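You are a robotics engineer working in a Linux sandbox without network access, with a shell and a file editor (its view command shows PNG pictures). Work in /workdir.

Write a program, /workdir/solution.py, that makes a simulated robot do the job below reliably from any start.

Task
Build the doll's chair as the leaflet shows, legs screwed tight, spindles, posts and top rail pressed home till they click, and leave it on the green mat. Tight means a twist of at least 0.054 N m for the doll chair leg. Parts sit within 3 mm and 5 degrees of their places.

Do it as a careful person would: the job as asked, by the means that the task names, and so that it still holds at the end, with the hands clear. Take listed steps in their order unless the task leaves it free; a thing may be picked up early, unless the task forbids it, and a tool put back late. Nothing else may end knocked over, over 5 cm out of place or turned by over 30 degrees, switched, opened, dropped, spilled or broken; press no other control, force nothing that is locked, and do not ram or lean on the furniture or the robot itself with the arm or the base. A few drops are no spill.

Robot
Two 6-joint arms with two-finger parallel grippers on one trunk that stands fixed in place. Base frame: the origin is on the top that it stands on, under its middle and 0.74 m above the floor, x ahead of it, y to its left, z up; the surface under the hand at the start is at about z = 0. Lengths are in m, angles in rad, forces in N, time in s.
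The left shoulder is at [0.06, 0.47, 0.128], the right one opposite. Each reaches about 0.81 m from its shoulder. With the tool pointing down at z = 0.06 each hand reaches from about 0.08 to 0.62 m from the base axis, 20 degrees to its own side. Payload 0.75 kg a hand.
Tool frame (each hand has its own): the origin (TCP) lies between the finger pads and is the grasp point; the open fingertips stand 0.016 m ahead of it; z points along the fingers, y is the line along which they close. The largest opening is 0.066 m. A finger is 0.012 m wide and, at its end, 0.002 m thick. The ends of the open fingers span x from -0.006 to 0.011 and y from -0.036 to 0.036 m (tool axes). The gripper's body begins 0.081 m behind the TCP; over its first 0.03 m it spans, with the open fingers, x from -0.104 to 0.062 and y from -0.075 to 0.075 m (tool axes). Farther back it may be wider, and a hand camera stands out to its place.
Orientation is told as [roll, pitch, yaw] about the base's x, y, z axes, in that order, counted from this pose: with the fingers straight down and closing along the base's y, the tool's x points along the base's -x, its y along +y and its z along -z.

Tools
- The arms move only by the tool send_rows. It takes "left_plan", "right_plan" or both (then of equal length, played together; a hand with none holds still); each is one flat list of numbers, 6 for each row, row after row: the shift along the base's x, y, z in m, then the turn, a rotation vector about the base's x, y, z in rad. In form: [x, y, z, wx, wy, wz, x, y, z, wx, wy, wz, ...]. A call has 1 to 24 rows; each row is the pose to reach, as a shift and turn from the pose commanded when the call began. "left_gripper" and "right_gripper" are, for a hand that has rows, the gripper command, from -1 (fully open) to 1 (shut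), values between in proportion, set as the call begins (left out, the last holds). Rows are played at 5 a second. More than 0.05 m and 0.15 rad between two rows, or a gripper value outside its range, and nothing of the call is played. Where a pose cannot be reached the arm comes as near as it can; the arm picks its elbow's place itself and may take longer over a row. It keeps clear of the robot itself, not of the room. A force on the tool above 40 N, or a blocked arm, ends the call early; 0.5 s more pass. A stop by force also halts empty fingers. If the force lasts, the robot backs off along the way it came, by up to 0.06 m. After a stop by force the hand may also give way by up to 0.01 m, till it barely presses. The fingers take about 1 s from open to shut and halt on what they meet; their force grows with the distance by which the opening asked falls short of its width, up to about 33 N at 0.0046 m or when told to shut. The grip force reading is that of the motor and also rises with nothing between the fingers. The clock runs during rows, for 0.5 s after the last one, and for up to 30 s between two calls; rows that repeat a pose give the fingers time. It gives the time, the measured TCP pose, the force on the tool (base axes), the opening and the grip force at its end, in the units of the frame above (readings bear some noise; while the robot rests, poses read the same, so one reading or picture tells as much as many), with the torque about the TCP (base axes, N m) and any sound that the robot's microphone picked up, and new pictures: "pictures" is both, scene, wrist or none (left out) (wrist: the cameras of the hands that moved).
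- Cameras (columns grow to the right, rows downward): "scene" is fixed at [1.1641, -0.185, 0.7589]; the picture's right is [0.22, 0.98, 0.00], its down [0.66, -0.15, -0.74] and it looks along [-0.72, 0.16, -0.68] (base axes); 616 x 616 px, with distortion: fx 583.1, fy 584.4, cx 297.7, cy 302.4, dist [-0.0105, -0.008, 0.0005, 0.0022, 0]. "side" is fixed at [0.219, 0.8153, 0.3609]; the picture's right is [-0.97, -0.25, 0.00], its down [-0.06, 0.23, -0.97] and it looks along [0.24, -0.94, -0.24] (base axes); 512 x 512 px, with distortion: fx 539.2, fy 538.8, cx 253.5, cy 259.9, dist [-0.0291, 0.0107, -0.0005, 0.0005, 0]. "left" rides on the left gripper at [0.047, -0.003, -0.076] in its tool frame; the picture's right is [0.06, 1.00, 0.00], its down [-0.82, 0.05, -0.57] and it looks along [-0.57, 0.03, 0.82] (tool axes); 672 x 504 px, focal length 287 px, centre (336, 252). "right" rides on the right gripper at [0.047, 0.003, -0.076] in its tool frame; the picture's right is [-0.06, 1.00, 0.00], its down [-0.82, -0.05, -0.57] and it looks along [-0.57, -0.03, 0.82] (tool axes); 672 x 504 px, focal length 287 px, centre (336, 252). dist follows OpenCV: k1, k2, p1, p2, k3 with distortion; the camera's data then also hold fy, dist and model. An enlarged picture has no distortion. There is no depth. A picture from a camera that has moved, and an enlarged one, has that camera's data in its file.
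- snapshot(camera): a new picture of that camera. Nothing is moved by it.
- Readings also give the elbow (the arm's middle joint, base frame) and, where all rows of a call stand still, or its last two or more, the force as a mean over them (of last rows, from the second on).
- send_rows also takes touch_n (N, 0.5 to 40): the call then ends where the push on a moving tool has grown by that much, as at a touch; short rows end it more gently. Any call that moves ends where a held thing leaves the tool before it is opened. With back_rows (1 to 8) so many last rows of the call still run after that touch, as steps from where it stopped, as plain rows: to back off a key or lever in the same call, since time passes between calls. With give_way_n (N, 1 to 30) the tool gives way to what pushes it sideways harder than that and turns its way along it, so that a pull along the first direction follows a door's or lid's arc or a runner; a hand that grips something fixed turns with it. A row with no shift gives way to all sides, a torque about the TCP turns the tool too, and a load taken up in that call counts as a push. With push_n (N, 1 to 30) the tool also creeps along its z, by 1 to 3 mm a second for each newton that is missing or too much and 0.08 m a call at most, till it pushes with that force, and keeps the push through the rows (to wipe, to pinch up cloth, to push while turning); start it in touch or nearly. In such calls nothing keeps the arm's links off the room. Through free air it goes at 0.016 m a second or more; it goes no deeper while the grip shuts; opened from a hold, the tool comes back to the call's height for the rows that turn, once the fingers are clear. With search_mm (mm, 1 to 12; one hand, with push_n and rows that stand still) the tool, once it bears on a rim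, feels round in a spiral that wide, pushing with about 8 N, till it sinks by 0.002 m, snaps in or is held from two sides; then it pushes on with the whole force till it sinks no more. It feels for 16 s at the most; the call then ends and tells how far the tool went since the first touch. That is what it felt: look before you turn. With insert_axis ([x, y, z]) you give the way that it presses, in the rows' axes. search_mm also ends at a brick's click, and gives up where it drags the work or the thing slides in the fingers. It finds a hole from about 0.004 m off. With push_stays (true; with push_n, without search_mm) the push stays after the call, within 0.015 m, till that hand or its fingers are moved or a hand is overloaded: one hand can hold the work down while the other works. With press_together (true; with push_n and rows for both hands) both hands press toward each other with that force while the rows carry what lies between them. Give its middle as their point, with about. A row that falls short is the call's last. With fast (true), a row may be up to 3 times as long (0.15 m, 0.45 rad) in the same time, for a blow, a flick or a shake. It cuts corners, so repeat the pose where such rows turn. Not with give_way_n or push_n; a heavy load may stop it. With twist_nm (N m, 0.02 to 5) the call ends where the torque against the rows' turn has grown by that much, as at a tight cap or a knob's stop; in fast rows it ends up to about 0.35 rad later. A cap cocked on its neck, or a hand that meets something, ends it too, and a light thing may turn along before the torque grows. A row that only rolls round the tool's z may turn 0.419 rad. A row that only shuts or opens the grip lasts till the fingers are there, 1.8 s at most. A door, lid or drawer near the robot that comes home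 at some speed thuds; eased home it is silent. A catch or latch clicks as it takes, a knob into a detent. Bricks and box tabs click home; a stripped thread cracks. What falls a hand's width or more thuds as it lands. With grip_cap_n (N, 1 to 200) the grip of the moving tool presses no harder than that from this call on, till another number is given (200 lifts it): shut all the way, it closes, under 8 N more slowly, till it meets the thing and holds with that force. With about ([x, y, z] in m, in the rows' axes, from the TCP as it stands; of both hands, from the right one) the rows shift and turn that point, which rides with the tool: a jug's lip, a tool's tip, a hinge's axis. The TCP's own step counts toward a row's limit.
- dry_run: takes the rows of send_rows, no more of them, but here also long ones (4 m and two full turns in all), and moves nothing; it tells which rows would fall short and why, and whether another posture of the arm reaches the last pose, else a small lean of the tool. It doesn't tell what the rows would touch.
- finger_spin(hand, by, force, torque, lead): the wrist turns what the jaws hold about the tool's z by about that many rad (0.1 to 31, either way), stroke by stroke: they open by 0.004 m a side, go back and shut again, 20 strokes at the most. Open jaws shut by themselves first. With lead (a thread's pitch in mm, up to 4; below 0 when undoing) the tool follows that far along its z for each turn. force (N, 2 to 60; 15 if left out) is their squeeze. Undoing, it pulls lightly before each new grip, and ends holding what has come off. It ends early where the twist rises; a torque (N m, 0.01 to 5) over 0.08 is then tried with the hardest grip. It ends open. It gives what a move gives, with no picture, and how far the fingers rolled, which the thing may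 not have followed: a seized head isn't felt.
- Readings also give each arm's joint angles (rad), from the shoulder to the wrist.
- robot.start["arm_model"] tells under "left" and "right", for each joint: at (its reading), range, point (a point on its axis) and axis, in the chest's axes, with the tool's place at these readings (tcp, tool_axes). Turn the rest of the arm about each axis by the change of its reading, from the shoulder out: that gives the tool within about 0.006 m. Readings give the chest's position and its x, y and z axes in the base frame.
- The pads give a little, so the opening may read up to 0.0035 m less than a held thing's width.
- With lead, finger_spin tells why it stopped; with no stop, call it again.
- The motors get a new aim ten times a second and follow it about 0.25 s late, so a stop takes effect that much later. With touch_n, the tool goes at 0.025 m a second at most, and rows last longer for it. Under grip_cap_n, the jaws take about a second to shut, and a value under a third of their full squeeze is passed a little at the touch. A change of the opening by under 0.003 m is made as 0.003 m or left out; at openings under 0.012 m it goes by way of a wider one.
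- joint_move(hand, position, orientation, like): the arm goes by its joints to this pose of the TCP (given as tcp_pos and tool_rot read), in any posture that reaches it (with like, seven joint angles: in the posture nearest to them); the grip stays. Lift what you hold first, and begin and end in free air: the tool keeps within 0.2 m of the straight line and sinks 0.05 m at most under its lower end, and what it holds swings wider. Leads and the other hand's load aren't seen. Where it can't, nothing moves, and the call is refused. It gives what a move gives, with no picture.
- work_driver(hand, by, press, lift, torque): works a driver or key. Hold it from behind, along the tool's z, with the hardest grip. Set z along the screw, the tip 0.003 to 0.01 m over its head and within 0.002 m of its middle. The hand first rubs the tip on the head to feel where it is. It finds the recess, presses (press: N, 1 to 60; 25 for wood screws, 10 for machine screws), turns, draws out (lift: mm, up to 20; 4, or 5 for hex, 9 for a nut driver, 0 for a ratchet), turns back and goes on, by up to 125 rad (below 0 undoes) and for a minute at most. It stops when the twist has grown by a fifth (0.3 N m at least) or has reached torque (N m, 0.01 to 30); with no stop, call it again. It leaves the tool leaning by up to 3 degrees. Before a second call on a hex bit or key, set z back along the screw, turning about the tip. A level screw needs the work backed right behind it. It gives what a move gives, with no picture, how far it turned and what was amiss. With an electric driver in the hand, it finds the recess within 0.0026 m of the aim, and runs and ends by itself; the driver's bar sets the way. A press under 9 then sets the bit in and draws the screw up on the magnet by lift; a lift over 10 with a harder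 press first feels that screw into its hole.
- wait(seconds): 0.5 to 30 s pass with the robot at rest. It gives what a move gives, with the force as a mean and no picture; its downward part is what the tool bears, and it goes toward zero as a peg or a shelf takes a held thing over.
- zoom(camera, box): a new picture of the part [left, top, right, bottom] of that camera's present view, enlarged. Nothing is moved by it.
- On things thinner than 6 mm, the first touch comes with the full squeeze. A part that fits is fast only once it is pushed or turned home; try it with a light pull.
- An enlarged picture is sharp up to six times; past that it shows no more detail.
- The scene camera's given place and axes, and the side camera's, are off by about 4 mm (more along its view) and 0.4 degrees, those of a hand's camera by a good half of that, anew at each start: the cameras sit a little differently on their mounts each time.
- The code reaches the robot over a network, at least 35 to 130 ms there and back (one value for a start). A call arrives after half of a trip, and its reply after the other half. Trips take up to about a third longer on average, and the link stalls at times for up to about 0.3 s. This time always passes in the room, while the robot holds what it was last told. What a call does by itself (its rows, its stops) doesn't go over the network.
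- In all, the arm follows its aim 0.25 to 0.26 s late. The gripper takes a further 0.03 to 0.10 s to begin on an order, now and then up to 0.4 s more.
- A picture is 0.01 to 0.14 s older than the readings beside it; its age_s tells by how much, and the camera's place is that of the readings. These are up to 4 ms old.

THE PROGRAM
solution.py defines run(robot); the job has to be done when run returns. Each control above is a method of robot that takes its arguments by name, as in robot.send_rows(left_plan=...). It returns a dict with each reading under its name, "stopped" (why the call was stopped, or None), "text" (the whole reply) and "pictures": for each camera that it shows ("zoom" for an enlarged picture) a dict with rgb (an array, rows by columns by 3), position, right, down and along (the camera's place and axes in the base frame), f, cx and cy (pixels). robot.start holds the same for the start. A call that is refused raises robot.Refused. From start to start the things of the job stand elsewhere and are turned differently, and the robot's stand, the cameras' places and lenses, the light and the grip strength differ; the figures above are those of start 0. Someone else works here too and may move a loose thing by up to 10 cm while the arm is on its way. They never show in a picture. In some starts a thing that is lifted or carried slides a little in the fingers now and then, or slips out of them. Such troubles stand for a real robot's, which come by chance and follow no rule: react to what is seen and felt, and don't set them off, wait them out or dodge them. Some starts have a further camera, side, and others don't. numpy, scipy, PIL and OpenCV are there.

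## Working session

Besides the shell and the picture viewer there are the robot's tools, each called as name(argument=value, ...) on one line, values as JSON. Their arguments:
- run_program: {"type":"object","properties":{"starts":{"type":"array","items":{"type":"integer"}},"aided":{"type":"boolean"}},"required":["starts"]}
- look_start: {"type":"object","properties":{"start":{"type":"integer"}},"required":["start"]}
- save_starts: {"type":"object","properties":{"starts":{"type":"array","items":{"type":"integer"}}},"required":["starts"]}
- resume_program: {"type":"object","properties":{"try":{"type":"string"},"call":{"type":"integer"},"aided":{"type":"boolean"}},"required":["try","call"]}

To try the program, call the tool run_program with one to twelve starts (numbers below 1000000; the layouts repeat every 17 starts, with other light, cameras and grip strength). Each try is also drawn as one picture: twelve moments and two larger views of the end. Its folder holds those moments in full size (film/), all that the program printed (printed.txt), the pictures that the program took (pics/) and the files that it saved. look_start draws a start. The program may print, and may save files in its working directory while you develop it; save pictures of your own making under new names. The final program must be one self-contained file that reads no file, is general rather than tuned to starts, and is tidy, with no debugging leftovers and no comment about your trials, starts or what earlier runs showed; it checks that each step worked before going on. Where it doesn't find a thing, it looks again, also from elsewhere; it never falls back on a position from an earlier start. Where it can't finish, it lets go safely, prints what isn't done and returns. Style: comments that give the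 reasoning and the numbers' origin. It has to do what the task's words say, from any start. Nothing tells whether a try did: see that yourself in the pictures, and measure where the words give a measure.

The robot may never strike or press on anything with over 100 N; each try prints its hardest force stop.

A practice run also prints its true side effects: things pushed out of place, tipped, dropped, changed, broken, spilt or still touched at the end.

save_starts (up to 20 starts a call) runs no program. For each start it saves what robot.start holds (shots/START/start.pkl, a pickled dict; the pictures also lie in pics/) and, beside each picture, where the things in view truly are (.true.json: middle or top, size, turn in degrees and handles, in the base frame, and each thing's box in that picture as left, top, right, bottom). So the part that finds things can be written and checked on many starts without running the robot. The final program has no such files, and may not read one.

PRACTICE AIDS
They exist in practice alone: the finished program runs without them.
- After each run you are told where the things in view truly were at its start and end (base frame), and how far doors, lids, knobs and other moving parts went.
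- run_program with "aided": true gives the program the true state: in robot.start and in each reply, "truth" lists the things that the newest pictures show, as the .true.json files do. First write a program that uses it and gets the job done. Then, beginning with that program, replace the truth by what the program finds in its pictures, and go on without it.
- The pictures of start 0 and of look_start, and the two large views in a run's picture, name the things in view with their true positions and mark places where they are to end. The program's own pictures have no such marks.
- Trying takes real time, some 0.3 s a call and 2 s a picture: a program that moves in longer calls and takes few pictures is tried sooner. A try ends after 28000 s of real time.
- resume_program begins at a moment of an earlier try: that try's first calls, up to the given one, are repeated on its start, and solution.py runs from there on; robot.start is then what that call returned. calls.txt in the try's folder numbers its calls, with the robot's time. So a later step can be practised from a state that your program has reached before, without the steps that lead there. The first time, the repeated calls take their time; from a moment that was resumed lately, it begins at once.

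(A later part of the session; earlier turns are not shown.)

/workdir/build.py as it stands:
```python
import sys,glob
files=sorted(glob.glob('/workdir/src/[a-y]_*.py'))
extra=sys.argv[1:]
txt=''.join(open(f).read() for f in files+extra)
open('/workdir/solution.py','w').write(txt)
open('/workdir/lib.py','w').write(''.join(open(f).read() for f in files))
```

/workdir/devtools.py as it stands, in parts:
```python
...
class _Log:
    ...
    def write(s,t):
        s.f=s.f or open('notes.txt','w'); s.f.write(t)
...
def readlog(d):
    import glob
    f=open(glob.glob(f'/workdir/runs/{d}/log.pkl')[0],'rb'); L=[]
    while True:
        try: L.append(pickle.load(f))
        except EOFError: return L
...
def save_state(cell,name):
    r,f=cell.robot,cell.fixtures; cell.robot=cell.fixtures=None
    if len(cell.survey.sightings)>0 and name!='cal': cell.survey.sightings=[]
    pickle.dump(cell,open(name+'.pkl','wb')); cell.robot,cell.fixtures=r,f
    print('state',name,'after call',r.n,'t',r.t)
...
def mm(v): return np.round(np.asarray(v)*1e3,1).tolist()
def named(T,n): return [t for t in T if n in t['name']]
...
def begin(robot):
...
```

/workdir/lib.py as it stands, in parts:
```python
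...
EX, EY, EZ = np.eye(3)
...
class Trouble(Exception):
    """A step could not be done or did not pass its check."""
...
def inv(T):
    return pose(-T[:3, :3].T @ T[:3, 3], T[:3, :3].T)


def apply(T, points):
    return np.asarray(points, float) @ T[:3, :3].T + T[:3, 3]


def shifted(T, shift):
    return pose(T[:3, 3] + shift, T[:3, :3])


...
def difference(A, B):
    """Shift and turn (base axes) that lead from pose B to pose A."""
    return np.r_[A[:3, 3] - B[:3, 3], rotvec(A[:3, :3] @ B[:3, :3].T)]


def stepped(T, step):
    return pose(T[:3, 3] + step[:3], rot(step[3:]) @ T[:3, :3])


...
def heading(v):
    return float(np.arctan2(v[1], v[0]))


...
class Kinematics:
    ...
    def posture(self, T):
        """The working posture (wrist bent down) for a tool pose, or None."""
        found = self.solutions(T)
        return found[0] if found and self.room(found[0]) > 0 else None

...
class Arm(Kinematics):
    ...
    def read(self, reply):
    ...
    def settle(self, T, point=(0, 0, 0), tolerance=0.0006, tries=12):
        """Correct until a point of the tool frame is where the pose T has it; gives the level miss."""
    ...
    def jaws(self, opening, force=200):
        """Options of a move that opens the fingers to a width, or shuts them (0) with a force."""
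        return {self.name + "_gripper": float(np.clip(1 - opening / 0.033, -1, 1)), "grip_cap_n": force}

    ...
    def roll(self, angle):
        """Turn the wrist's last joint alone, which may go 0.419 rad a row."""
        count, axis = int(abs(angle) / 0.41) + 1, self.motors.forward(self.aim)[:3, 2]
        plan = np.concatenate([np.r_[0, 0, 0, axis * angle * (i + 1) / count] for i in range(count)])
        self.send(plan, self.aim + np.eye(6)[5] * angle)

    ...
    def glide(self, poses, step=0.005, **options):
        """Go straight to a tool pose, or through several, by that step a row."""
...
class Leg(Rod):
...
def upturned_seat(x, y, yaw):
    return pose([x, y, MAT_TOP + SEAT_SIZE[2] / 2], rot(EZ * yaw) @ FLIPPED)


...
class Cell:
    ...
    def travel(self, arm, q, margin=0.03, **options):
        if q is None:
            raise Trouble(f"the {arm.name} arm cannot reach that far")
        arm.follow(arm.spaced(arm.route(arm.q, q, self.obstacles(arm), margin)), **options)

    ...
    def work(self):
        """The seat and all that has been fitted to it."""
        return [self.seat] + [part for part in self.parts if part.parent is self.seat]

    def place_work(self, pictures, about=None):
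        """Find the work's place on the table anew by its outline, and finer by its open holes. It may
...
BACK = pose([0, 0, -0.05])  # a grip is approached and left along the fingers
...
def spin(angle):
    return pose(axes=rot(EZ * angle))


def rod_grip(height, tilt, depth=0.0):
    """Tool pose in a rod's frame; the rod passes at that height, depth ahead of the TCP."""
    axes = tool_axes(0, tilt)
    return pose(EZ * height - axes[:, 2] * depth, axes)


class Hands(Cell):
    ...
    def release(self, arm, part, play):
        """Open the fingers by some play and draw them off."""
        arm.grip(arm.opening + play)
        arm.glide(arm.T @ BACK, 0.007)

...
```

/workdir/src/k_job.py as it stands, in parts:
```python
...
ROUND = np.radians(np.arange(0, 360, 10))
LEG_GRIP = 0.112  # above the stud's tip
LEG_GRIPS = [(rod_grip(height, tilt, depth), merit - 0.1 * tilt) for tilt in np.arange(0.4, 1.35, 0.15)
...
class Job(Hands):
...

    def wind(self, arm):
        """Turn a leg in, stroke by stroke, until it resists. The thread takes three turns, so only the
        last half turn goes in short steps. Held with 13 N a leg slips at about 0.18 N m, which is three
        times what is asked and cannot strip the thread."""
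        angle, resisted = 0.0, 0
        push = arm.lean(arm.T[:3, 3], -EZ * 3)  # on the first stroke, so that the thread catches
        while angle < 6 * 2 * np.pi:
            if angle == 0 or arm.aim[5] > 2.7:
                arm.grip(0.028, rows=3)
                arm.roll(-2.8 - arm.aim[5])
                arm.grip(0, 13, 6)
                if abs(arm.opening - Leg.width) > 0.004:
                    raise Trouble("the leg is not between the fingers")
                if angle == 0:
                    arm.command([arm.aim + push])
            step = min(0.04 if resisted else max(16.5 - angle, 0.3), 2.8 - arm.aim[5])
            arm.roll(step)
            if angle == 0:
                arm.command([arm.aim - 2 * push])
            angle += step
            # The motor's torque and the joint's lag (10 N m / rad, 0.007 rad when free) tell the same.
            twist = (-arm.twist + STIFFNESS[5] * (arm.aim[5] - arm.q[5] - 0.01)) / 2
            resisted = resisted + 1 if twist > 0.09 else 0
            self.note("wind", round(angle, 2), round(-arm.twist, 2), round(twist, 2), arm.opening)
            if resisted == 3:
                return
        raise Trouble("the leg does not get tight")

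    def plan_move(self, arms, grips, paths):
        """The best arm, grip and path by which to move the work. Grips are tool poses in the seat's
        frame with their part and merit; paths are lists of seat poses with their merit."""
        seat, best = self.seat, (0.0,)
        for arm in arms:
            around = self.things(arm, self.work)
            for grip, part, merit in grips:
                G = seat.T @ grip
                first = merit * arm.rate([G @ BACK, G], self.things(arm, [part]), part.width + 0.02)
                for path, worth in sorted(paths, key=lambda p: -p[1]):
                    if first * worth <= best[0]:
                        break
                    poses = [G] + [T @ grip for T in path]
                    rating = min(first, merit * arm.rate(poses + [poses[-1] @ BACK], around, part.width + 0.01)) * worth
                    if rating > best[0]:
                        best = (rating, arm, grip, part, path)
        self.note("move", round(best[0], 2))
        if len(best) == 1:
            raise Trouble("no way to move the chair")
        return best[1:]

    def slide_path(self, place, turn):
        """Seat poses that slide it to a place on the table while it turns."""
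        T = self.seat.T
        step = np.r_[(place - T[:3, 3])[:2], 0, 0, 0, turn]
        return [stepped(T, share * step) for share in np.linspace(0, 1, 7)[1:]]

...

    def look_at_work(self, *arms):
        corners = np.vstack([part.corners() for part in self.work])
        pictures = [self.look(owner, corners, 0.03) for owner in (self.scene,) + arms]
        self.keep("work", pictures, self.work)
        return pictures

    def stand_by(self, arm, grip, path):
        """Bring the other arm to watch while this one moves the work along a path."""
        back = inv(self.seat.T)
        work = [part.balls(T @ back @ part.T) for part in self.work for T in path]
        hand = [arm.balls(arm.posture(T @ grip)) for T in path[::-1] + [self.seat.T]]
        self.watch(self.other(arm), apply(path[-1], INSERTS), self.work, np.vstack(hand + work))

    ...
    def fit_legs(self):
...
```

```bash
cd /workdir && for k in 3 0 10; do echo == $k; grep -n -E "wind|wound|move|work|>>" runs/021_start$k/notes.txt | cut -c1-150 | tail -70; done
```

```text
== 3
10:[76 180s] work [-0.1, 0.0, 0.0, 0.0, 0.0, 1.9] 0.54 0
14:[91 198s] work [-0.1, 0.0, 0.0, 0.0, 0.0, 1.9] 0.54 0
18:[102 210s] work [-0.3, -0.2, 0.0, 0.0, 0.0, 0.7] 0.53 0
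24:[113 228s] work [0.1, 0.1, 0.0, 0.0, 0.0, 1.4] 0.61 0
26:[126 250s] wind 5.6 0.01 -0.03 0.0158
27:[130 261s] wind 11.2 -0.03 -0.0 0.0158
28:[134 272s] wind 16.5 0.03 0.03 0.0157
29:[135 272s] wind 16.8 -0.01 -0.03 0.0157
30:[139 281s] wind 17.1 0.02 -0.01 0.0157
31:[140 282s] wind 17.4 0.02 0.02 0.0157
32:[141 282s] wind 17.7 0.04 0.02 0.0157
33:[142 283s] wind 18.0 0.06 0.03 0.0157
34:[143 284s] wind 18.3 0.0 -0.01 0.0157
35:[144 285s] wind 18.6 0.08 0.06 0.0157
36:[145 286s] wind 18.9 0.09 0.07 0.0157
37:[146 287s] wind 19.2 0.16 0.14 0.0162
38:[147 288s] wind 19.24 0.22 0.18 0.0162
39:[148 289s] wind 19.28 0.2 0.19 0.0163
40:[149 289s] wound [0.9, -1.1, 1.1] ([0.426, -0.136, 0.087], 94.0, 180, [0.021, 0.153])
41:[152 295s] move 0.96
42:[159 311s] work [-10.5, 22.1, 0.0, 0.0, 0.0, 441.4] 0.63 0.2
44:[162 315s] work [-12.2, 16.8, 0.0, -0.0, 0.0, 375.7] 0.66 0.2
50:[176 348s] work [0.1, -0.1, 0.0, 0.0, -0.0, -2.0] 0.54 0
54:[187 361s] work [0.1, -0.3, 0.0, 0.0, 0.0, -5.7] 0.57 0
60:[197 378s] work [0.3, 0.1, 0.0, 0.0, 0.0, 1.8] 0.59 0
62:[208 397s] wind 5.6 -0.01 -0.05 0.0158
63:[212 408s] wind 11.2 0.05 -0.0 0.0158
64:[216 419s] wind 16.5 0.01 0.0 0.0158
65:[217 420s] wind 16.8 0.05 0.02 0.0158
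66:[221 428s] wind 17.1 0.0 -0.01 0.0157
67:[222 429s] wind 17.4 -0.01 -0.02 0.0157
68:[223 430s] wind 17.7 0.05 0.01 0.0157
69:[224 431s] wind 18.0 0.07 0.02 0.0157
70:[225 431s] wind 18.3 0.01 0.0 0.0157
71:[226 432s] wind 18.6 0.01 -0.01 0.0157
72:[227 433s] wind 18.9 0.09 0.06 0.0158
73:[228 434s] wind 19.2 0.1 0.09 0.0157
74:[229 435s] wind 19.5 0.05 0.02 0.0158
75:[230 436s] wind 19.8 0.1 0.07 0.015
76:[231 438s] wind 20.1 0.02 -0.04 0.013
77:[232 439s] wind 20.4 0.04 0.0 0.0112
78:[233 440s] wind 20.7 0.05 -0.02 0.009
79:[234 442s] wind 21.0 0.06 -0.02 0.0066
80:[235 442s] wind 21.3 0.08 0.05 0.0051
81:   >> 236 send_rows ['stopped in row 1 (right hand): the held thing left the tool; the commanded pose is now the measured one']
== 0
10:[75 176s] work [0.0, 0.1, 0.0, -0.0, 0.0, -0.1] 0.69 0
14:[82 183s] work [1.0, -0.4, 0.0, 0.0, 0.0, 2.3] 0.65 0
20:[93 205s] work [0.1, -0.2, 0.0, 0.0, 0.0, -1.1] 0.72 0
22:[102 221s] wind 5.6 -0.02 -0.06 0.0158
23:[106 232s] wind 11.2 0.01 0.01 0.016
24:[110 243s] wind 16.5 0.02 -0.01 0.016
25:[111 244s] wind 16.8 0.04 -0.01 0.016
26:[115 253s] wind 17.1 0.02 -0.02 0.0164
27:[116 254s] wind 17.4 0.03 -0.02 0.0164
28:[117 255s] wind 17.7 0.01 -0.0 0.0164
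29:[118 256s] wind 18.0 0.0 -0.0 0.0164
30:[119 257s] wind 18.3 0.02 -0.02 0.0164
31:[120 258s] wind 18.6 0.07 0.05 0.0164
32:[121 258s] wind 18.9 0.06 0.04 0.016
33:[122 260s] wind 19.2 0.12 0.1 0.0156
34:[123 260s] wind 19.24 0.15 0.11 0.0156
35:[124 261s] wind 19.28 0.18 0.17 0.0158
36:[125 261s] wound [-0.0, -0.9, -2.7] ([0.36, -0.086, 0.086], -82.0, 180, [0.02, 0.152])
41:[138 286s] work [-0.3, -0.8, 0.0, -0.0, 0.0, 4.5] 0.61 0
45:[149 299s] work [-0.8, 0.3, 0.0, 0.0, 0.0, -6.8] 0.63 0
51:[160 316s] work [0.7, 0.8, 0.0, 0.0, -0.0, 9.3] 0.62 0
53:[171 336s] wind 5.6 0.02 -0.01 0.0164
54:[175 346s] wind 11.2 -0.01 -0.0 0.0156
55:[179 358s] wind 16.5 0.04 -0.01 0.014
56:[180 358s] wind 16.8 0.01 -0.01 0.014
57:[184 367s] wind 17.1 0.03 0.01 0.014
58:[185 368s] wind 17.4 0.03 0.02 0.014
59:[186 369s] wind 17.7 0.05 0.02 0.014
60:[187 370s] wind 18.0 0.03 0.0 0.014
61:[188 371s] wind 18.3 0.06 0.01 0.014
62:[189 371s] wind 18.6 -0.0 -0.0 0.014
63:[190 372s] wind 18.9 -0.01 -0.03 0.014
64:[191 373s] wind 19.2 -0.0 0.0 0.0138
65:[192 374s] wind 19.5 -0.02 -0.04 0.0138
66:[193 375s] wind 19.8 0.0 -0.01 0.0136
67:[194 376s] wind 20.1 0.03 0.02 0.0136
68:[195 377s] wind 20.4 0.12 0.04 0.0122
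69:[196 378s] wind 20.7 0.16 0.13 0.0122
70:[197 379s] wind 20.74 0.19 0.15 0.0122
71:[198 380s] wind 20.78 0.07 0.05 0.012
72:[199 381s] wind 21.08 0.03 -0.03 0.009
73:[200 382s] wind 21.38 0.09 0.06 0.007
74:   >> 201 send_rows ['stopped in row 1 (right hand): the held thing left the tool; the commanded pose is now the measured one']
== 10
10:[76 171s] work [0.0, -0.2, 0.0, 0.0, 0.0, 0.8] 0.66 0
14:[83 178s] work [1.3, 0.0, 0.0, 0.0, -0.0, 9.3] 0.64 0
20:[95 202s] work [-0.1, -0.2, 0.0, 0.0, 0.0, -1.8] 0.61 0
22:[104 217s] wind 5.6 0.0 -0.03 0.0167
23:[108 228s] wind 11.2 0.01 0.01 0.016
24:[112 238s] wind 16.5 -0.0 -0.0 0.0158
25:[113 238s] wind 16.8 0.02 0.02 0.0158
26:[117 246s] wind 17.1 -0.02 -0.03 0.0158
27:[118 247s] wind 17.4 0.05 0.01 0.0158
28:[119 248s] wind 17.7 0.01 -0.01 0.0158
29:[120 249s] wind 18.0 0.01 0.0 0.0158
30:[121 250s] wind 18.3 0.05 0.0 0.0158
31:[122 250s] wind 18.6 0.08 0.04 0.0158
32:[123 252s] wind 18.9 0.09 0.06 0.0157
33:[124 253s] wind 19.2 0.14 0.1 0.0166
34:[125 254s] wind 19.24 0.18 0.15 0.0167
35:[126 254s] wind 19.28 0.18 0.15 0.0167
36:[127 254s] wound [-1.6, -1.4, -2.8] ([0.451, -0.152, 0.086], 99.0, 180, [0.02, 0.152])
37:[130 260s] move 0.5
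38:[137 277s] work [1.2, 11.8, 0.0, -0.0, 0.0, 132.2] 0.64 0
40:[140 279s] work [-1.6, 3.0, 0.0, 0.0, 0.0, 31.3] 0.58 0
46:[154 304s] work [0.0, 0.5, 0.0, 0.0, 0.0, -0.6] 0.61 0
50:[173 325s] work [0.0, -0.4, 0.0, 0.0, 0.0, -1.1] 0.61 0
56:[184 341s] work [0.1, -0.1, 0.0, 0.0, 0.0, -0.1] 0.62 0
58:[195 359s] wind 5.6 0.03 -0.01 0.0162
59:[199 369s] wind 11.2 0.0 -0.01 0.0158
60:[203 380s] wind 16.5 -0.02 -0.03 0.0158
61:[204 380s] wind 16.8 0.0 -0.02 0.0158
62:[208 388s] wind 17.1 0.03 0.01 0.0157
63:[209 389s] wind 17.4 0.04 0.0 0.0157
64:[210 390s] wind 17.7 0.04 0.02 0.0157
65:[211 391s] wind 18.0 0.04 0.01 0.0157
66:[212 391s] wind 18.3 0.04 0.01 0.0157
67:[213 392s] wind 18.6 0.06 0.03 0.0157
68:[214 393s] wind 18.9 0.11 0.09 0.0158
69:[215 394s] wind 18.94 0.09 0.07 0.0157
70:[216 394s] wind 19.24 0.16 0.14 0.016
71:[217 395s] wind 19.28 -0.0 -0.03 0.016
72:[218 396s] wind 19.58 0.14 0.12 0.0149
73:[219 397s] wind 19.62 0.16 0.1 0.0148
74:[220 398s] wind 19.66 0.09 0.08 0.0146
75:[221 399s] wind 19.96 -0.06 -0.12 0.0121
76:[222 400s] wind 20.26 0.06 0.01 0.0095
77:[223 402s] wind 20.56 0.01 -0.03 0.0083
78:[224 403s] wind 20.86 0.06 0.03 0.0056
79:   >> 225 send_rows ['stopped in row 1 (right hand): the held thing left the tool; the commanded pose is now the measured one']
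```

```bash
cd /workdir && cat > t1.py <<'EOF'
from devtools import *
import sys
for run,a,b in (('021_start0',160,202),('021_start3',197,237)):
    L=readlog(run); print(run)
    for i in range(a,b):
        if i>=len(L): break
        n,k,r,_=L[i]
        if 'right_tcp_pos' in r and n=='send_rows': print(i,mm(r['right_tcp_pos']),np.round(r['right_tool_rot'],3),r['right_gripper_width'],r['right_grasp_force'],r['right_contact_force'],r['right_wrist_torque'][2],'L',mm(r['left_tcp_pos']))
EOF
python3 t1.py | cut -c1-170
```

```text
021_start0
161 [448.0, -158.1, 143.0] [-0.07  -0.012  0.717] 0.0362 0.2 [1.5, 1.6, 3.3] -0.06 L [457.3, -19.0, 44.2]
162 [448.5, -157.7, 137.2] [-0.07  -0.012  0.717] 0.0362 0.0 [2.1, 1.6, 2.8] -0.07 L [457.3, -19.0, 44.2]
163 [448.3, -158.6, 136.4] [-0.072 -0.003  0.721] 0.0362 0.0 [-8.6, -5.6, -3.1] 0.0 L [457.4, -19.0, 44.2]
164 [448.4, -158.3, 138.1] [-0.07  -0.007  0.721] 0.0362 0.0 [5.5, 5.4, -1.6] -0.05 L [457.4, -19.0, 44.2]
165 [449.3, -157.6, 136.1] [-0.068 -0.016  0.722] 0.0362 0.0 [5.9, 5.4, 0.0] 0.0 L [457.5, -19.0, 44.2]
166 [449.4, -157.6, 137.6] [-0.07  -0.021  0.722] 0.0284 0.1 [9.2, 7.7, 1.1] -0.03 L [457.5, -19.1, 44.2]
167 [449.2, -157.8, 137.6] [ 0.058  0.044 -2.779] 0.0284 0.1 [9.3, 8.1, 0.5] 0.01 L [457.5, -19.1, 44.2]
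168 [448.9, -158.1, 138.1] [ 0.061  0.044 -2.775] 0.0164 10.5 [1.9, 2.0, 0.2] -0.02 L [457.6, -19.1, 44.2]
169 [448.9, -158.1, 138.1] [ 0.059  0.044 -2.775] 0.0164 10.5 [7.4, 7.4, 2.0] -0.03 L [457.6, -19.1, 44.2]
170 [447.5, -157.3, 137.7] [ 0.072 -0.007 -2.075] 0.0164 10.4 [0.3, 1.3, 0.6] -0.02 L [457.7, -19.1, 44.3]
171 [447.3, -157.2, 137.7] [ 0.072 -0.007 -2.08 ] 0.0164 10.3 [-1.4, -0.7, -0.9] 0.03 L [457.7, -19.1, 44.3]
172 [448.5, -158.2, 139.1] [ 0.072 -0.005 -2.084] 0.0284 0.1 [-0.6, -0.5, -3.7] -0.02 L [457.7, -19.1, 44.2]
173 [449.3, -158.1, 141.1] [ 0.059  0.045 -2.781] 0.0284 0.1 [3.1, 2.6, -1.1] 0.02 L [457.7, -19.1, 44.2]
174 [448.8, -157.4, 141.2] [ 0.058  0.047 -2.772] 0.016 12.1 [-1.2, 0.5, -0.3] -0.03 L [457.7, -19.1, 44.2]
175 [446.2, -155.0, 141.4] [ 0.072 -0.002 -2.072] 0.0156 10.0 [0.1, 1.7, 0.3] -0.02 L [457.8, -19.0, 44.3]
176 [449.3, -157.5, 141.5] [ 0.073  0.003 -2.089] 0.0284 0.0 [6.5, 4.8, 0.0] -0.03 L [457.7, -19.0, 44.2]
177 [449.2, -158.3, 142.5] [ 0.056  0.049 -2.782] 0.0284 0.1 [3.4, 2.3, -0.4] 0.03 L [457.7, -19.0, 44.2]
178 [449.0, -157.0, 142.5] [ 0.054  0.054 -2.768] 0.0144 12.7 [1.7, 2.1, 0.7] 0.04 L [457.8, -19.0, 44.2]
179 [445.3, -153.7, 142.5] [ 0.07  -0.016 -1.777] 0.014 11.2 [1.8, 3.6, 0.3] 0.03 L [457.8, -19.0, 44.3]
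180 [446.2, -154.5, 142.4] [ 0.073  0.005 -2.074] 0.014 11.6 [3.5, 4.0, -1.0] 0.0 L [457.8, -19.0, 44.3]
181 [448.8, -157.5, 142.6] [ 0.077  0.005 -2.089] 0.028 0.0 [5.4, 4.4, -0.4] -0.02 L [457.8, -19.0, 44.2]
182 [448.9, -158.8, 143.9] [ 0.056  0.049 -2.777] 0.028 0.2 [1.7, 2.2, -1.1] -0.01 L [457.8, -19.0, 44.2]
183 [448.4, -158.2, 144.3] [ 0.056  0.051 -2.771] 0.014 12.8 [1.2, 1.3, -1.1] 0.0 L [457.8, -19.0, 44.2]
184 [449.2, -159.6, 144.2] [ 0.042  0.066 -3.065] 0.014 12.6 [-1.5, -1.2, -0.4] 0.04 L [457.8, -19.0, 44.2]
185 [449.7, -161.2, 144.4] [0.022 0.073 2.917] 0.014 11.7 [0.9, -0.1, 0.5] 0.01 L [457.8, -19.0, 44.2]
186 [451.2, -163.0, 144.6] [0.002 0.082 2.613] 0.014 12.3 [3.0, 0.4, 0.2] 0.03 L [457.8, -19.0, 44.2]
187 [452.2, -164.3, 144.6] [-0.023  0.079  2.307] 0.014 11.4 [1.2, -2.5, -0.1] 0.01 L [457.8, -19.0, 44.2]
188 [452.8, -165.2, 144.6] [-0.045  0.068  2.002] 0.014 11.6 [0.3, -2.8, 0.5] 0.05 L [457.8, -19.0, 44.2]
189 [453.0, -165.5, 144.6] [-0.063  0.052  1.705] 0.014 11.6 [-0.2, -2.7, 0.4] -0.01 L [457.8, -19.0, 44.3]
190 [452.8, -165.2, 144.6] [-0.075  0.029  1.401] 0.014 12.3 [-4.1, -4.7, -0.1] 0.0 L [457.8, -19.0, 44.3]
191 [452.3, -164.5, 144.6] [-0.077  0.005  1.107] 0.0138 12.1 [1.2, -0.7, -0.5] -0.02 L [457.8, -19.0, 44.3]
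192 [451.8, -163.2, 144.9] [-0.077 -0.021  0.806] 0.0138 11.7 [3.4, 0.2, -0.4] -0.04 L [457.8, -19.0, 44.3]
193 [450.6, -161.4, 144.9] [-0.066 -0.043  0.513] 0.0136 11.0 [-2.1, -2.7, 0.2] 0.01 L [457.9, -18.7, 44.2]
194 [449.5, -160.2, 144.7] [-0.049 -0.059  0.22 ] 0.0136 10.8 [3.3, 1.7, -0.3] 0.01 L [457.9, -18.6, 44.2]
195 [447.7, -158.0, 144.8] [-0.03  -0.071 -0.08 ] 0.0122 12.6 [-4.3, -3.9, -0.3] 0.13 L [457.9, -18.6, 44.2]
196 [446.2, -155.6, 144.7] [-0.005 -0.075 -0.363] 0.0122 12.0 [-1.7, -0.3, 0.4] 0.15 L [457.9, -18.6, 44.2]
197 [445.8, -155.2, 144.7] [-0.005 -0.077 -0.4  ] 0.0122 12.8 [-3.4, -1.1, -0.4] 0.19 L [457.9, -18.6, 44.2]
198 [446.0, -154.9, 144.4] [ 0.002 -0.077 -0.449] 0.012 11.4 [-0.1, 1.1, -0.2] 0.07 L [457.9, -18.6, 44.2]
199 [445.0, -151.7, 144.5] [ 0.033 -0.07  -0.757] 0.009 11.6 [-0.8, 1.7, 0.3] 0.04 L [457.9, -18.6, 44.1]
200 [444.3, -150.1, 144.7] [ 0.052 -0.052 -1.045] 0.007 12.3 [1.7, 4.3, 0.0] 0.09 L [457.9, -18.6, 44.1]
201 [443.6, -149.2, 146.1] [ 0.066 -0.035 -1.353] 0.0 25.6 [3.9, 3.1, 2.4] 0.0 L [457.6, -18.7, 44.4]
021_start3
198 [444.1, -129.0, 148.0] [0.043 0.004 0.787] 0.0358 0.2 [3.9, 4.2, -1.4] -0.02 L [469.3, 16.0, 48.7]
199 [443.0, -130.1, 141.3] [0.044 0.007 0.782] 0.0358 0.0 [7.8, 8.1, 0.8] -0.03 L [469.3, 16.0, 48.7]
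200 [443.6, -129.0, 140.6] [0.044 0.    0.782] 0.0358 0.0 [5.3, 4.7, -1.5] 0.03 L [469.2, 16.0, 48.7]
201 [443.9, -128.9, 140.9] [ 0.042 -0.004  0.782] 0.0358 0.1 [7.1, 4.5, -0.4] 0.02 L [469.2, 16.0, 48.7]
202 [446.4, -126.7, 138.6] [ 0.042 -0.009  0.782] 0.0358 0.0 [1.0, 0.5, 2.3] 0.02 L [469.2, 16.0, 48.7]
203 [445.5, -126.6, 136.3] [0.044 0.002 0.782] 0.0278 0.1 [-8.3, -7.0, -2.3] -0.03 L [469.1, 16.0, 48.7]
204 [446.6, -126.2, 135.6] [-0.039 -0.017 -2.782] 0.0278 0.1 [-1.4, -1.4, 0.2] -0.02 L [469.1, 16.0, 48.7]
205 [447.7, -127.5, 135.7] [-0.038 -0.018 -2.777] 0.0158 10.6 [-2.3, -3.2, 1.1] 0.04 L [469.0, 16.0, 48.7]
206 [447.8, -127.4, 135.6] [-0.038 -0.016 -2.777] 0.0158 10.4 [-1.7, -1.2, 5.9] 0.0 L [469.0, 16.1, 48.7]
207 [447.9, -125.6, 134.5] [-0.038  0.017 -2.084] 0.0158 10.3 [0.4, -0.6, 0.6] -0.01 L [468.9, 16.1, 48.7]
208 [447.9, -125.6, 134.5] [-0.038  0.018 -2.091] 0.0158 10.1 [0.2, -0.3, -2.0] -0.02 L [468.9, 16.1, 48.7]
209 [447.4, -126.0, 134.6] [-0.04   0.016 -2.091] 0.0278 0.1 [0.1, -0.6, -1.1] -0.02 L [468.9, 16.1, 48.7]
210 [447.1, -125.3, 136.4] [-0.042 -0.012 -2.782] 0.0278 0.0 [3.7, 3.5, 1.0] 0.01 L [468.8, 16.1, 48.8]
211 [448.9, -127.9, 135.5] [-0.039 -0.014 -2.779] 0.0158 10.7 [4.4, 2.6, 4.8] 0.04 L [468.8, 16.2, 48.8]
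212 [448.3, -126.2, 134.8] [-0.04   0.018 -2.089] 0.0158 10.9 [0.4, -0.1, -0.2] 0.04 L [468.8, 16.2, 48.9]
213 [447.5, -127.0, 135.0] [-0.042  0.013 -2.092] 0.0278 0.0 [-5.5, -4.6, -2.9] 0.02 L [468.8, 16.2, 48.8]
214 [447.4, -125.1, 136.1] [-0.042 -0.012 -2.78 ] 0.0278 0.0 [4.5, 4.1, 3.3] -0.03 L [468.8, 16.2, 48.8]
215 [449.2, -128.2, 134.9] [-0.038 -0.014 -2.779] 0.0158 10.6 [1.6, 0.3, 0.2] 0.0 L [468.8, 16.2, 48.8]
216 [446.2, -126.3, 134.9] [-0.038  0.023 -1.782] 0.0158 11.1 [-2.4, -3.4, 0.2] 0.01 L [468.7, 16.1, 48.9]
217 [446.5, -126.4, 135.2] [-0.042  0.011 -2.082] 0.0158 11.1 [-6.4, -6.5, 0.2] 0.04 L [468.7, 16.1, 48.9]
218 [447.1, -126.2, 135.1] [-0.04   0.012 -2.093] 0.0278 0.1 [-0.1, -0.4, 0.1] 0.07 L [468.4, 15.9, 48.8]
219 [447.3, -125.8, 136.2] [-0.038 -0.014 -2.784] 0.0278 0.1 [3.2, 2.6, 2.2] -0.01 L [468.4, 15.9, 48.8]
220 [448.9, -127.8, 136.0] [-0.037 -0.014 -2.779] 0.0157 10.7 [-5.3, -4.6, 0.2] -0.03 L [468.4, 15.9, 48.9]
221 [449.6, -129.0, 136.2] [-0.032 -0.024 -3.072] 0.0157 10.4 [2.6, 1.3, 3.0] 0.0 L [468.4, 15.9, 48.8]
222 [449.7, -129.8, 136.2] [-0.017 -0.033  2.909] 0.0157 10.6 [2.9, 0.0, 4.6] -0.01 L [468.4, 15.9, 48.8]
223 [449.5, -131.1, 136.0] [-0.003 -0.038  2.609] 0.0157 10.5 [0.3, -1.8, 3.5] 0.05 L [468.4, 16.0, 48.8]
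224 [449.5, -132.2, 136.1] [ 0.009 -0.036  2.306] 0.0157 11.0 [-2.6, -4.4, 3.9] 0.07 L [468.4, 16.0, 48.8]
225 [449.5, -132.5, 136.1] [ 0.019 -0.032  2.009] 0.0157 11.0 [0.9, -1.3, 4.8] 0.01 L [468.4, 16.0, 48.8]
226 [449.4, -132.5, 136.1] [ 0.028 -0.025  1.705] 0.0157 11.0 [-5.8, -6.6, 0.1] 0.01 L [468.4, 16.0, 48.8]
227 [448.7, -131.6, 136.1] [ 0.033 -0.016  1.414] 0.0158 10.2 [-1.6, -3.2, 0.2] 0.1 L [468.4, 16.0, 48.8]
228 [448.3, -130.5, 136.0] [ 0.037 -0.007  1.121] 0.0157 10.8 [-2.2, -3.7, 0.2] 0.1 L [468.5, 16.0, 48.8]
229 [447.7, -130.2, 136.2] [0.039 0.005 0.813] 0.0158 11.1 [-3.5, -5.6, 1.6] 0.05 L [468.5, 16.0, 48.8]
230 [447.0, -129.4, 136.8] [0.037 0.017 0.52 ] 0.015 11.6 [-10.4, -10.4, 0.1] 0.1 L [468.5, 16.0, 48.9]
231 [447.3, -127.7, 136.7] [0.035 0.024 0.206] 0.013 10.7 [1.9, 0.9, 1.2] 0.03 L [468.5, 16.0, 48.9]
232 [445.6, -125.8, 136.2] [ 0.026  0.035 -0.082] 0.0112 12.7 [2.1, 1.6, 1.7] 0.05 L [468.5, 16.0, 48.9]
233 [443.9, -122.1, 136.2] [ 0.021  0.04  -0.38 ] 0.009 11.9 [-7.4, -5.6, -0.2] 0.04 L [468.5, 16.0, 48.9]
234 [442.0, -119.1, 136.4] [ 0.012  0.049 -0.677] 0.0066 11.8 [1.2, 2.4, 1.1] 0.07 L [468.5, 16.0, 48.8]
235 [443.0, -116.3, 136.2] [ 0.011  0.052 -0.962] 0.0051 7.2 [8.1, 9.9, 3.6] 0.09 L [468.0, 15.5, 48.8]
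236 [442.9, -116.7, 137.3] [-0.005  0.052 -1.264] 0.0 25.7 [-4.2, -3.4, -3.4] -0.02 L [467.3, 14.7, 48.9]
```

```bash
cd /workdir && cat > t1.py <<'EOF'
from devtools import *
import sys
for run,a,b in (('021_start3',150,166),('021_start10',129,143)):
    L=readlog(run); print(run)
    for i in range(a,b):
        if i>=len(L): break
        n,k,r,_=L[i]
        if 'right_tcp_pos' in r and n=='send_rows': print(i,len(k.get('right_plan',[]))//6,mm(r['right_tcp_pos']),np.round(r['right_tool_rot'],3),r['right_gripper_width'],r['right_grasp_force'],r['right_contact_force'],r['right_wrist_torque'])
        if r.get('truth'): print('     ',[(t['centre'],t['yaw'],t.get('tilt')) for t in named(r['truth'],'seat')+named(r['truth'],'mat')+[t for t in named(r['truth'],'chair leg') if t['centre'][2]>0.08]])
EOF
python3 t1.py | cut -c1-190; ls runs/021_start3/*.jpg
```

```text
021_start3
150 4 [425.7, -138.8, 138.5] [ 0.042 -0.009  1.032] 0.0342 0.0 [-3.2, -2.3, -0.9] [-0.07, 0.16, 0.03]
runs/021_start3/k0068_pick.jpg
runs/021_start3/k0077_inspect.jpg
runs/021_start3/k0092_inspect.jpg
runs/021_start3/k0103_inspect.jpg
runs/021_start3/k0113_screw.jpg
runs/021_start3/k0159_work.jpg
runs/021_start3/k0162_work.jpg
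runs/021_start3/k0169_pick.jpg
runs/021_start3/k0177_inspect.jpg
runs/021_start3/k0188_inspect.jpg
runs/021_start3/k0197_screw.jpgTraceback (most recent call last):
  File "/workdir/t1.py", line 9, in <module>
    if r.get('truth'): print('     ',[(t['centre'],t['yaw'],t.get('tilt')) for t in named(r['truth'],'seat')+named(r['truth'],'mat')+[t for t in named(r['truth'],'chair leg') if t['centre'][2]>0.08]])
                                       ~^^^^^^^^^^
KeyError: 'centre'
```

```bash
cd /workdir && sed -i "s/\[(t\['centre'\],t\['yaw'\]/[(t.get('centre',t.get('top')),t['yaw']/" t1.py && python3 t1.py | cut -c1-190
```

```text
021_start3
150 4 [425.7, -138.8, 138.5] [ 0.042 -0.009  1.032] 0.0342 0.0 [-3.2, -2.3, -0.9] [-0.07, 0.16, 0.03]
      [([0.436, -0.072, 0.016], -62.0, 180), ([0.436, -0.071, 0.005], -62.0, None), ([0.436, -0.071, 0.003], -62.0, 0), ([0.426, -0.136, 0.086], 94.0, 180)]
151 0 [425.8, -138.6, 138.6] [ 0.042 -0.01   1.032] 0.0342 0.0 [-2.2, -1.2, -0.3] [-0.07, 0.15, -0.01]
      [([0.436, -0.072, 0.016], -62.0, 180), ([0.436, -0.071, 0.005], -62.0, None), ([0.436, -0.071, 0.003], -62.0, 0), ([0.426, -0.136, 0.086], 94.0, 180)]
152 7 [426.1, -139.8, 186.8] [ 0.042 -0.005  1.037] 0.0342 0.0 [-6.5, -5.2, -3.0] [0.07, -0.1, 0.01]
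      [([0.436, -0.072, 0.016], -62.0, 180), ([0.436, -0.071, 0.005], -62.0, None), ([0.436, -0.071, 0.003], -62.0, 0), ([0.426, -0.136, 0.086], 94.0, 180)]
153 0 [426.4, -139.6, 187.2] [ 0.042 -0.007  1.037] 0.0342 0.0 [-7.0, -5.3, -2.9] [0.07, -0.12, -0.01]
      [([0.436, -0.072, 0.016], -62.0, 180), ([0.436, -0.071, 0.005], -62.0, None), ([0.436, -0.071, 0.003], -62.0, 0), ([0.426, -0.136, 0.086], 94.0, 180)]
154 15 [425.2, -139.1, 186.1] [0.035 0.028 0.024] 0.0373 0.1 [1.2, 1.8, 3.7] [-0.13, 0.17, 0.01]
      [([0.436, -0.072, 0.016], -62.0, 180), ([0.436, -0.071, 0.005], -62.0, None), ([0.436, -0.071, 0.003], -62.0, 0), ([0.426, -0.136, 0.086], 94.0, 180)]
155 9 [424.0, -138.6, 135.7] [0.033 0.03  0.012] 0.0373 0.0 [0.6, 0.6, 2.1] [-0.07, 0.19, 0.07]
      [([0.436, -0.072, 0.016], -62.0, 180), ([0.436, -0.071, 0.005], -62.0, None), ([0.436, -0.071, 0.003], -62.0, 0), ([0.426, -0.136, 0.086], 94.0, 180)]
156 5 [422.7, -138.6, 131.9] [0.023 0.042 0.014] 0.0162 32.7 [-0.4, -0.6, 2.5] [-0.13, 0.13, -0.02]
      [([0.436, -0.072, 0.016], -62.0, 180), ([0.436, -0.071, 0.005], -62.0, None), ([0.436, -0.071, 0.003], -62.0, 0), ([0.425, -0.137, 0.086], 94.0, 180)]
157 24 [366.5, -84.8, 132.4] [-0.038  0.044 -1.204] 0.0147 33.2 [-5.1, -5.9, -0.1] [0.12, -0.28, 0.03]
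      [([0.422, -0.05, 0.016], -107.0, 180), ([0.436, -0.071, 0.005], -62.0, None), ([0.436, -0.071, 0.003], -62.0, 0), ([0.368, -0.087, 0.086], 50.0, 180)]
      [([0.422, -0.05, 0.016], -107.0, 180), ([0.436, -0.071, 0.005], -62.0, None), ([0.436, -0.071, 0.003], -62.0, 0), ([0.368, -0.087, 0.086], 50.0, 180)]
      [([0.422, -0.05, 0.016], -107.0, 180), ([0.436, -0.071, 0.005], -62.0, None), ([0.436, -0.071, 0.003], -62.0, 0), ([0.368, -0.087, 0.086], 50.0, 180)]
160 12 [365.0, -79.7, 132.5] [-0.054  0.026 -1.618] 0.0099 32.9 [-8.8, -9.3, 0.0] [0.03, 0.19, 0.15]
      [([0.42, -0.055, 0.016], -111.0, 180), ([0.436, -0.071, 0.005], -62.0, None), ([0.436, -0.071, 0.003], -62.0, 0), ([0.364, -0.089, 0.086], 45.0, 180)]
      [([0.42, -0.055, 0.016], -111.0, 180), ([0.436, -0.071, 0.005], -62.0, None), ([0.436, -0.071, 0.003], -62.0, 0), ([0.364, -0.089, 0.086], 45.0, 180)]
      [([0.42, -0.055, 0.016], -111.0, 180), ([0.436, -0.071, 0.005], -62.0, None), ([0.436, -0.071, 0.003], -62.0, 0), ([0.364, -0.089, 0.086], 45.0, 180)]
163 4 [366.1, -79.6, 131.0] [-0.056  0.024 -1.641] 0.028 0.0 [-6.2, -7.6, -1.7] [0.1, -0.07, -0.03]
      [([0.42, -0.055, 0.016], -111.0, 180), ([0.436, -0.071, 0.005], -62.0, None), ([0.436, -0.071, 0.003], -62.0, 0), ([0.364, -0.089, 0.086], 45.0, 180)]
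164 10 [367.0, -78.8, 179.0] [-0.059  0.023 -1.634] 0.028 0.0 [-1.3, -1.6, 1.0] [-0.14, 0.16, -0.01]
      [([0.42, -0.055, 0.016], -111.0, 180), ([0.436, -0.071, 0.005], -62.0, None), ([0.436, -0.071, 0.003], -62.0, 0), ([0.364, -0.089, 0.086], 45.0, 180)]
165 24 [532.7, -107.2, 278.6] [ 0.7   -0.054 -0.702] 0.037 0.0 [-6.1, -4.8, -3.8] [0.04, -0.14, 0.0]
      [([0.42, -0.055, 0.016], -111.0, 180), ([0.436, -0.071, 0.005], -62.0, None), ([0.436, -0.071, 0.003], -62.0, 0), ([0.364, -0.089, 0.086], 45.0, 180)]
021_start10
129 0 [449.7, -148.7, 134.1] [ 0.031 -0.035  0.986] 0.0337 0.0 [-0.8, 0.0, -0.1] [0.05, -0.15, -0.01]
      [([0.486, -0.085, 0.016], -157.0, 180), ([0.485, -0.085, 0.005], -157.0, None), ([0.485, -0.085, 0.003], -157.0, 0), ([0.451, -0.152, 0.086], 99.0, 180)]
130 8 [447.3, -149.3, 181.0] [ 0.033 -0.024  0.99 ] 0.0337 0.1 [-7.4, -6.1, -3.0] [0.06, -0.15, 0.0]
      [([0.486, -0.085, 0.016], -157.0, 180), ([0.485, -0.085, 0.005], -157.0, None), ([0.485, -0.085, 0.003], -157.0, 0), ([0.451, -0.152, 0.086], 99.0, 180)]
131 0 [447.4, -149.2, 180.6] [ 0.033 -0.022  0.99 ] 0.0337 0.0 [-7.5, -6.7, -3.7] [0.09, -0.14, 0.01]
      [([0.486, -0.085, 0.016], -157.0, 180), ([0.485, -0.085, 0.005], -157.0, None), ([0.485, -0.085, 0.003], -157.0, 0), ([0.451, -0.152, 0.086], 99.0, 180)]
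132 16 [450.2, -149.2, 184.1] [ 0.054  0.012 -0.12 ] 0.0367 0.1 [-0.3, -1.2, 1.8] [-0.05, 0.16, 0.04]
      [([0.486, -0.085, 0.016], -157.0, 180), ([0.485, -0.085, 0.005], -157.0, None), ([0.485, -0.085, 0.003], -157.0, 0), ([0.451, -0.152, 0.086], 99.0, 180)]
133 9 [450.2, -148.0, 136.3] [ 0.051  0.007 -0.124] 0.0367 0.1 [0.9, 1.2, 4.1] [-0.08, 0.16, 0.03]
      [([0.486, -0.085, 0.016], -157.0, 180), ([0.485, -0.085, 0.005], -157.0, None), ([0.485, -0.085, 0.003], -157.0, 0), ([0.451, -0.152, 0.086], 99.0, 180)]
134 5 [450.1, -148.2, 136.0] [ 0.054  0.012 -0.126] 0.0155 33.7 [-0.3, 0.4, 5.6] [-0.1, -0.03, -0.07]
      [([0.486, -0.084, 0.016], -157.0, 180), ([0.485, -0.085, 0.005], -157.0, None), ([0.485, -0.085, 0.003], -157.0, 0), ([0.451, -0.151, 0.086], 99.0, 180)]
135 24 [409.4, -69.9, 136.6] [ 0.003  0.059 -1.33 ] 0.0151 33.3 [-8.3, -9.9, -4.1] [0.16, -0.22, 0.09]
      [([0.487, -0.072, 0.016], 141.0, 180), ([0.485, -0.085, 0.005], -157.0, None), ([0.485, -0.085, 0.003], -157.0, 0), ([0.412, -0.073, 0.086], 37.0, 180)]
      [([0.487, -0.072, 0.016], 141.0, 180), ([0.485, -0.085, 0.005], -157.0, None), ([0.485, -0.085, 0.003], -157.0, 0), ([0.412, -0.073, 0.086], 37.0, 180)]
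      [([0.487, -0.072, 0.016], 141.0, 180), ([0.485, -0.085, 0.005], -157.0, None), ([0.485, -0.085, 0.003], -157.0, 0), ([0.412, -0.073, 0.086], 37.0, 180)]
138 6 [407.0, -70.9, 137.4] [-0.005  0.057 -1.438] 0.0151 33.2 [10.9, 13.1, 1.4] [-0.11, -0.04, 0.14]
      [([0.484, -0.081, 0.016], 135.0, 180), ([0.485, -0.085, 0.005], -157.0, None), ([0.485, -0.085, 0.003], -157.0, 0), ([0.41, -0.074, 0.087], 31.0, 180)]
      [([0.484, -0.081, 0.016], 135.0, 180), ([0.485, -0.085, 0.005], -157.0, None), ([0.485, -0.085, 0.003], -157.0, 0), ([0.41, -0.074, 0.087], 31.0, 180)]
      [([0.484, -0.081, 0.016], 135.0, 180), ([0.485, -0.085, 0.005], -157.0, None), ([0.485, -0.085, 0.003], -157.0, 0), ([0.41, -0.074, 0.087], 31.0, 180)]
141 4 [407.7, -72.5, 137.8] [-0.007  0.056 -1.461] 0.0331 0.1 [5.4, 6.5, -2.1] [0.14, -0.08, 0.03]
      [([0.484, -0.081, 0.016], 135.0, 180), ([0.485, -0.085, 0.005], -157.0, None), ([0.485, -0.085, 0.003], -157.0, 0), ([0.409, -0.074, 0.086], 31.0, 180)]
142 10 [408.1, -72.3, 187.6] [-0.007  0.056 -1.456] 0.0331 0.1 [-9.0, -9.7, -5.2] [0.13, -0.09, 0.01]
      [([0.484, -0.081, 0.016], 135.0, 180), ([0.485, -0.085, 0.005], -157.0, None), ([0.485, -0.085, 0.003], -157.0, 0), ([0.409, -0.074, 0.086], 31.0, 180)]
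```

```bash
cd /workdir
python3 - <<'EOF'
import re
s=open('src/k_job.py').read()
a=s.index('    def wind(self, arm):'); b=s.index('    def plan_move(')
s=s[:a]+'''    def wind(self, arm):
        """Turn a leg in until it resists. Held with 18 N it slips at about 0.2 N m, which is well over
        what is asked and spares the thread. A slipping leg rolls out of the fingers, so each new grip
        is at right angles to the last, which centres it again."""
        resisted = False
        for stroke in range(12):
            arm.grip(0.03, rows=3)
            back = [3 * np.pi / 2, np.pi / 2, -np.pi / 2]
            arm.roll(-next(angle for angle in back if arm.aim[5] - angle > -2.85) if stroke else -2.4 - arm.aim[5])
            arm.grip(0, 18, 6)
            width = arm.opening
            if abs(width - Leg.width) > 0.004:
                raise Trouble("the leg is not between the fingers")
            if resisted:
                twists = []
                for _ in range(4):
                    arm.roll(0.035)
                    twists.append(-arm.twist)
                self.note("prove", np.round(twists, 2), arm.opening)
                if np.mean(twists[1:]) > 0.12:  # the joint's own friction reads as 0.03 N m
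                    return
            resisted, log = False, []
            while not resisted and arm.aim[5] < 2.3:
                arm.roll(0.39)
                resisted = -arm.twist > 0.11 or arm.opening < width - 0.0015
                log.append(-arm.twist)
            self.note("wind", np.round(log, 2), width, arm.opening, mm(arm.T[:3, 3]))
        raise Trouble("the leg does not get tight")

'''+s[b:]
a=s.index('    def slide_path('); b=s.index('    def look_at_work(')
s=s[:a]+'''    def hop(self, goal, height=0.02):
        """Seat poses that lift it, carry it over to a pose and set it down."""
        T = self.seat.T
        step = difference(goal, T)
        return [shifted(stepped(T, share * step), EZ * height) for share in np.linspace(0, 1, 7)] + [goal]

    def turn_seat(self, merit):
        """Turn the upturned seat by a tight leg to a pose of greater merit. The fingers close along the
        line to the seat's middle, so that its weight bears on the pads and not on their friction."""
        arm, paths = self.right, []
        for turn in np.radians(np.arange(-170, 180, 10)):
            goal = upturned_seat(*self.mat[:2, 3], heading(self.seat.T[:3, 0]) + turn)
            paths.append((self.hop(goal), merit(goal) * (1 - 0.03 * abs(turn))))
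        grips = [(leg.local @ spin(heading(apply(inv(leg.local), np.zeros(3))) + a) @ rod_grip(LEG_GRIP, 0), leg, 1)
                 for leg in self.work[1:] for a in (np.pi / 2, -np.pi / 2)]
        arm, grip, leg, path = self.plan_move([arm], grips, paths)
        G = self.seat.T @ grip
        self.stand_by(arm, grip, path)
        self.travel(arm, arm.posture(G @ BACK), 0.02, **arm.jaws(leg.width + 0.02))
        arm.glide(G, 0.008)
        arm.settle(G, tolerance=0.001, tries=3)
        arm.grip(0, 200, 5)
        grip = inv(self.seat.T) @ arm.T
        arm.glide(path[0] @ grip, 0.004)
        self.note("lifted", arm.opening, mm(difference(arm.T, path[0] @ grip)), self.true(self.seat))
        arm.glide([T @ grip for T in path[1:-1]], 0.012)
        self.note("carried", arm.opening, mm(difference(arm.T, path[-2] @ grip)), self.true(self.seat))
        arm.glide(path[-1] @ grip, 0.003, free=False)
        self.release(arm, leg, 0.018)
        self.seat.T = path[-1]
        if not self.place_work(self.look_at_work(self.left), arm.T[:3, 3]):
            raise Trouble("the seat is not where it should be")

'''+s[b:]
s=s.replace('LEG_GRIP = 0.112','LEG_GRIP = 0.106')
open('src/k_job.py','w').write(s)
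EOF
cat > e2.py <<'EOF'
import sys; sys.path.insert(0,'/workdir')
from devtools import *
@guarded
def run(robot):
    cell=begin(robot); R=cell.right; save_state(cell,'cal')
    cell.fit_legs(); cell.note(cell.true(cell.seat)); save_state(cell,'legs')
EOF
python3 build.py && cp e2.py solution.py && python3 -c "import lib"
```

```text
(no output)
```

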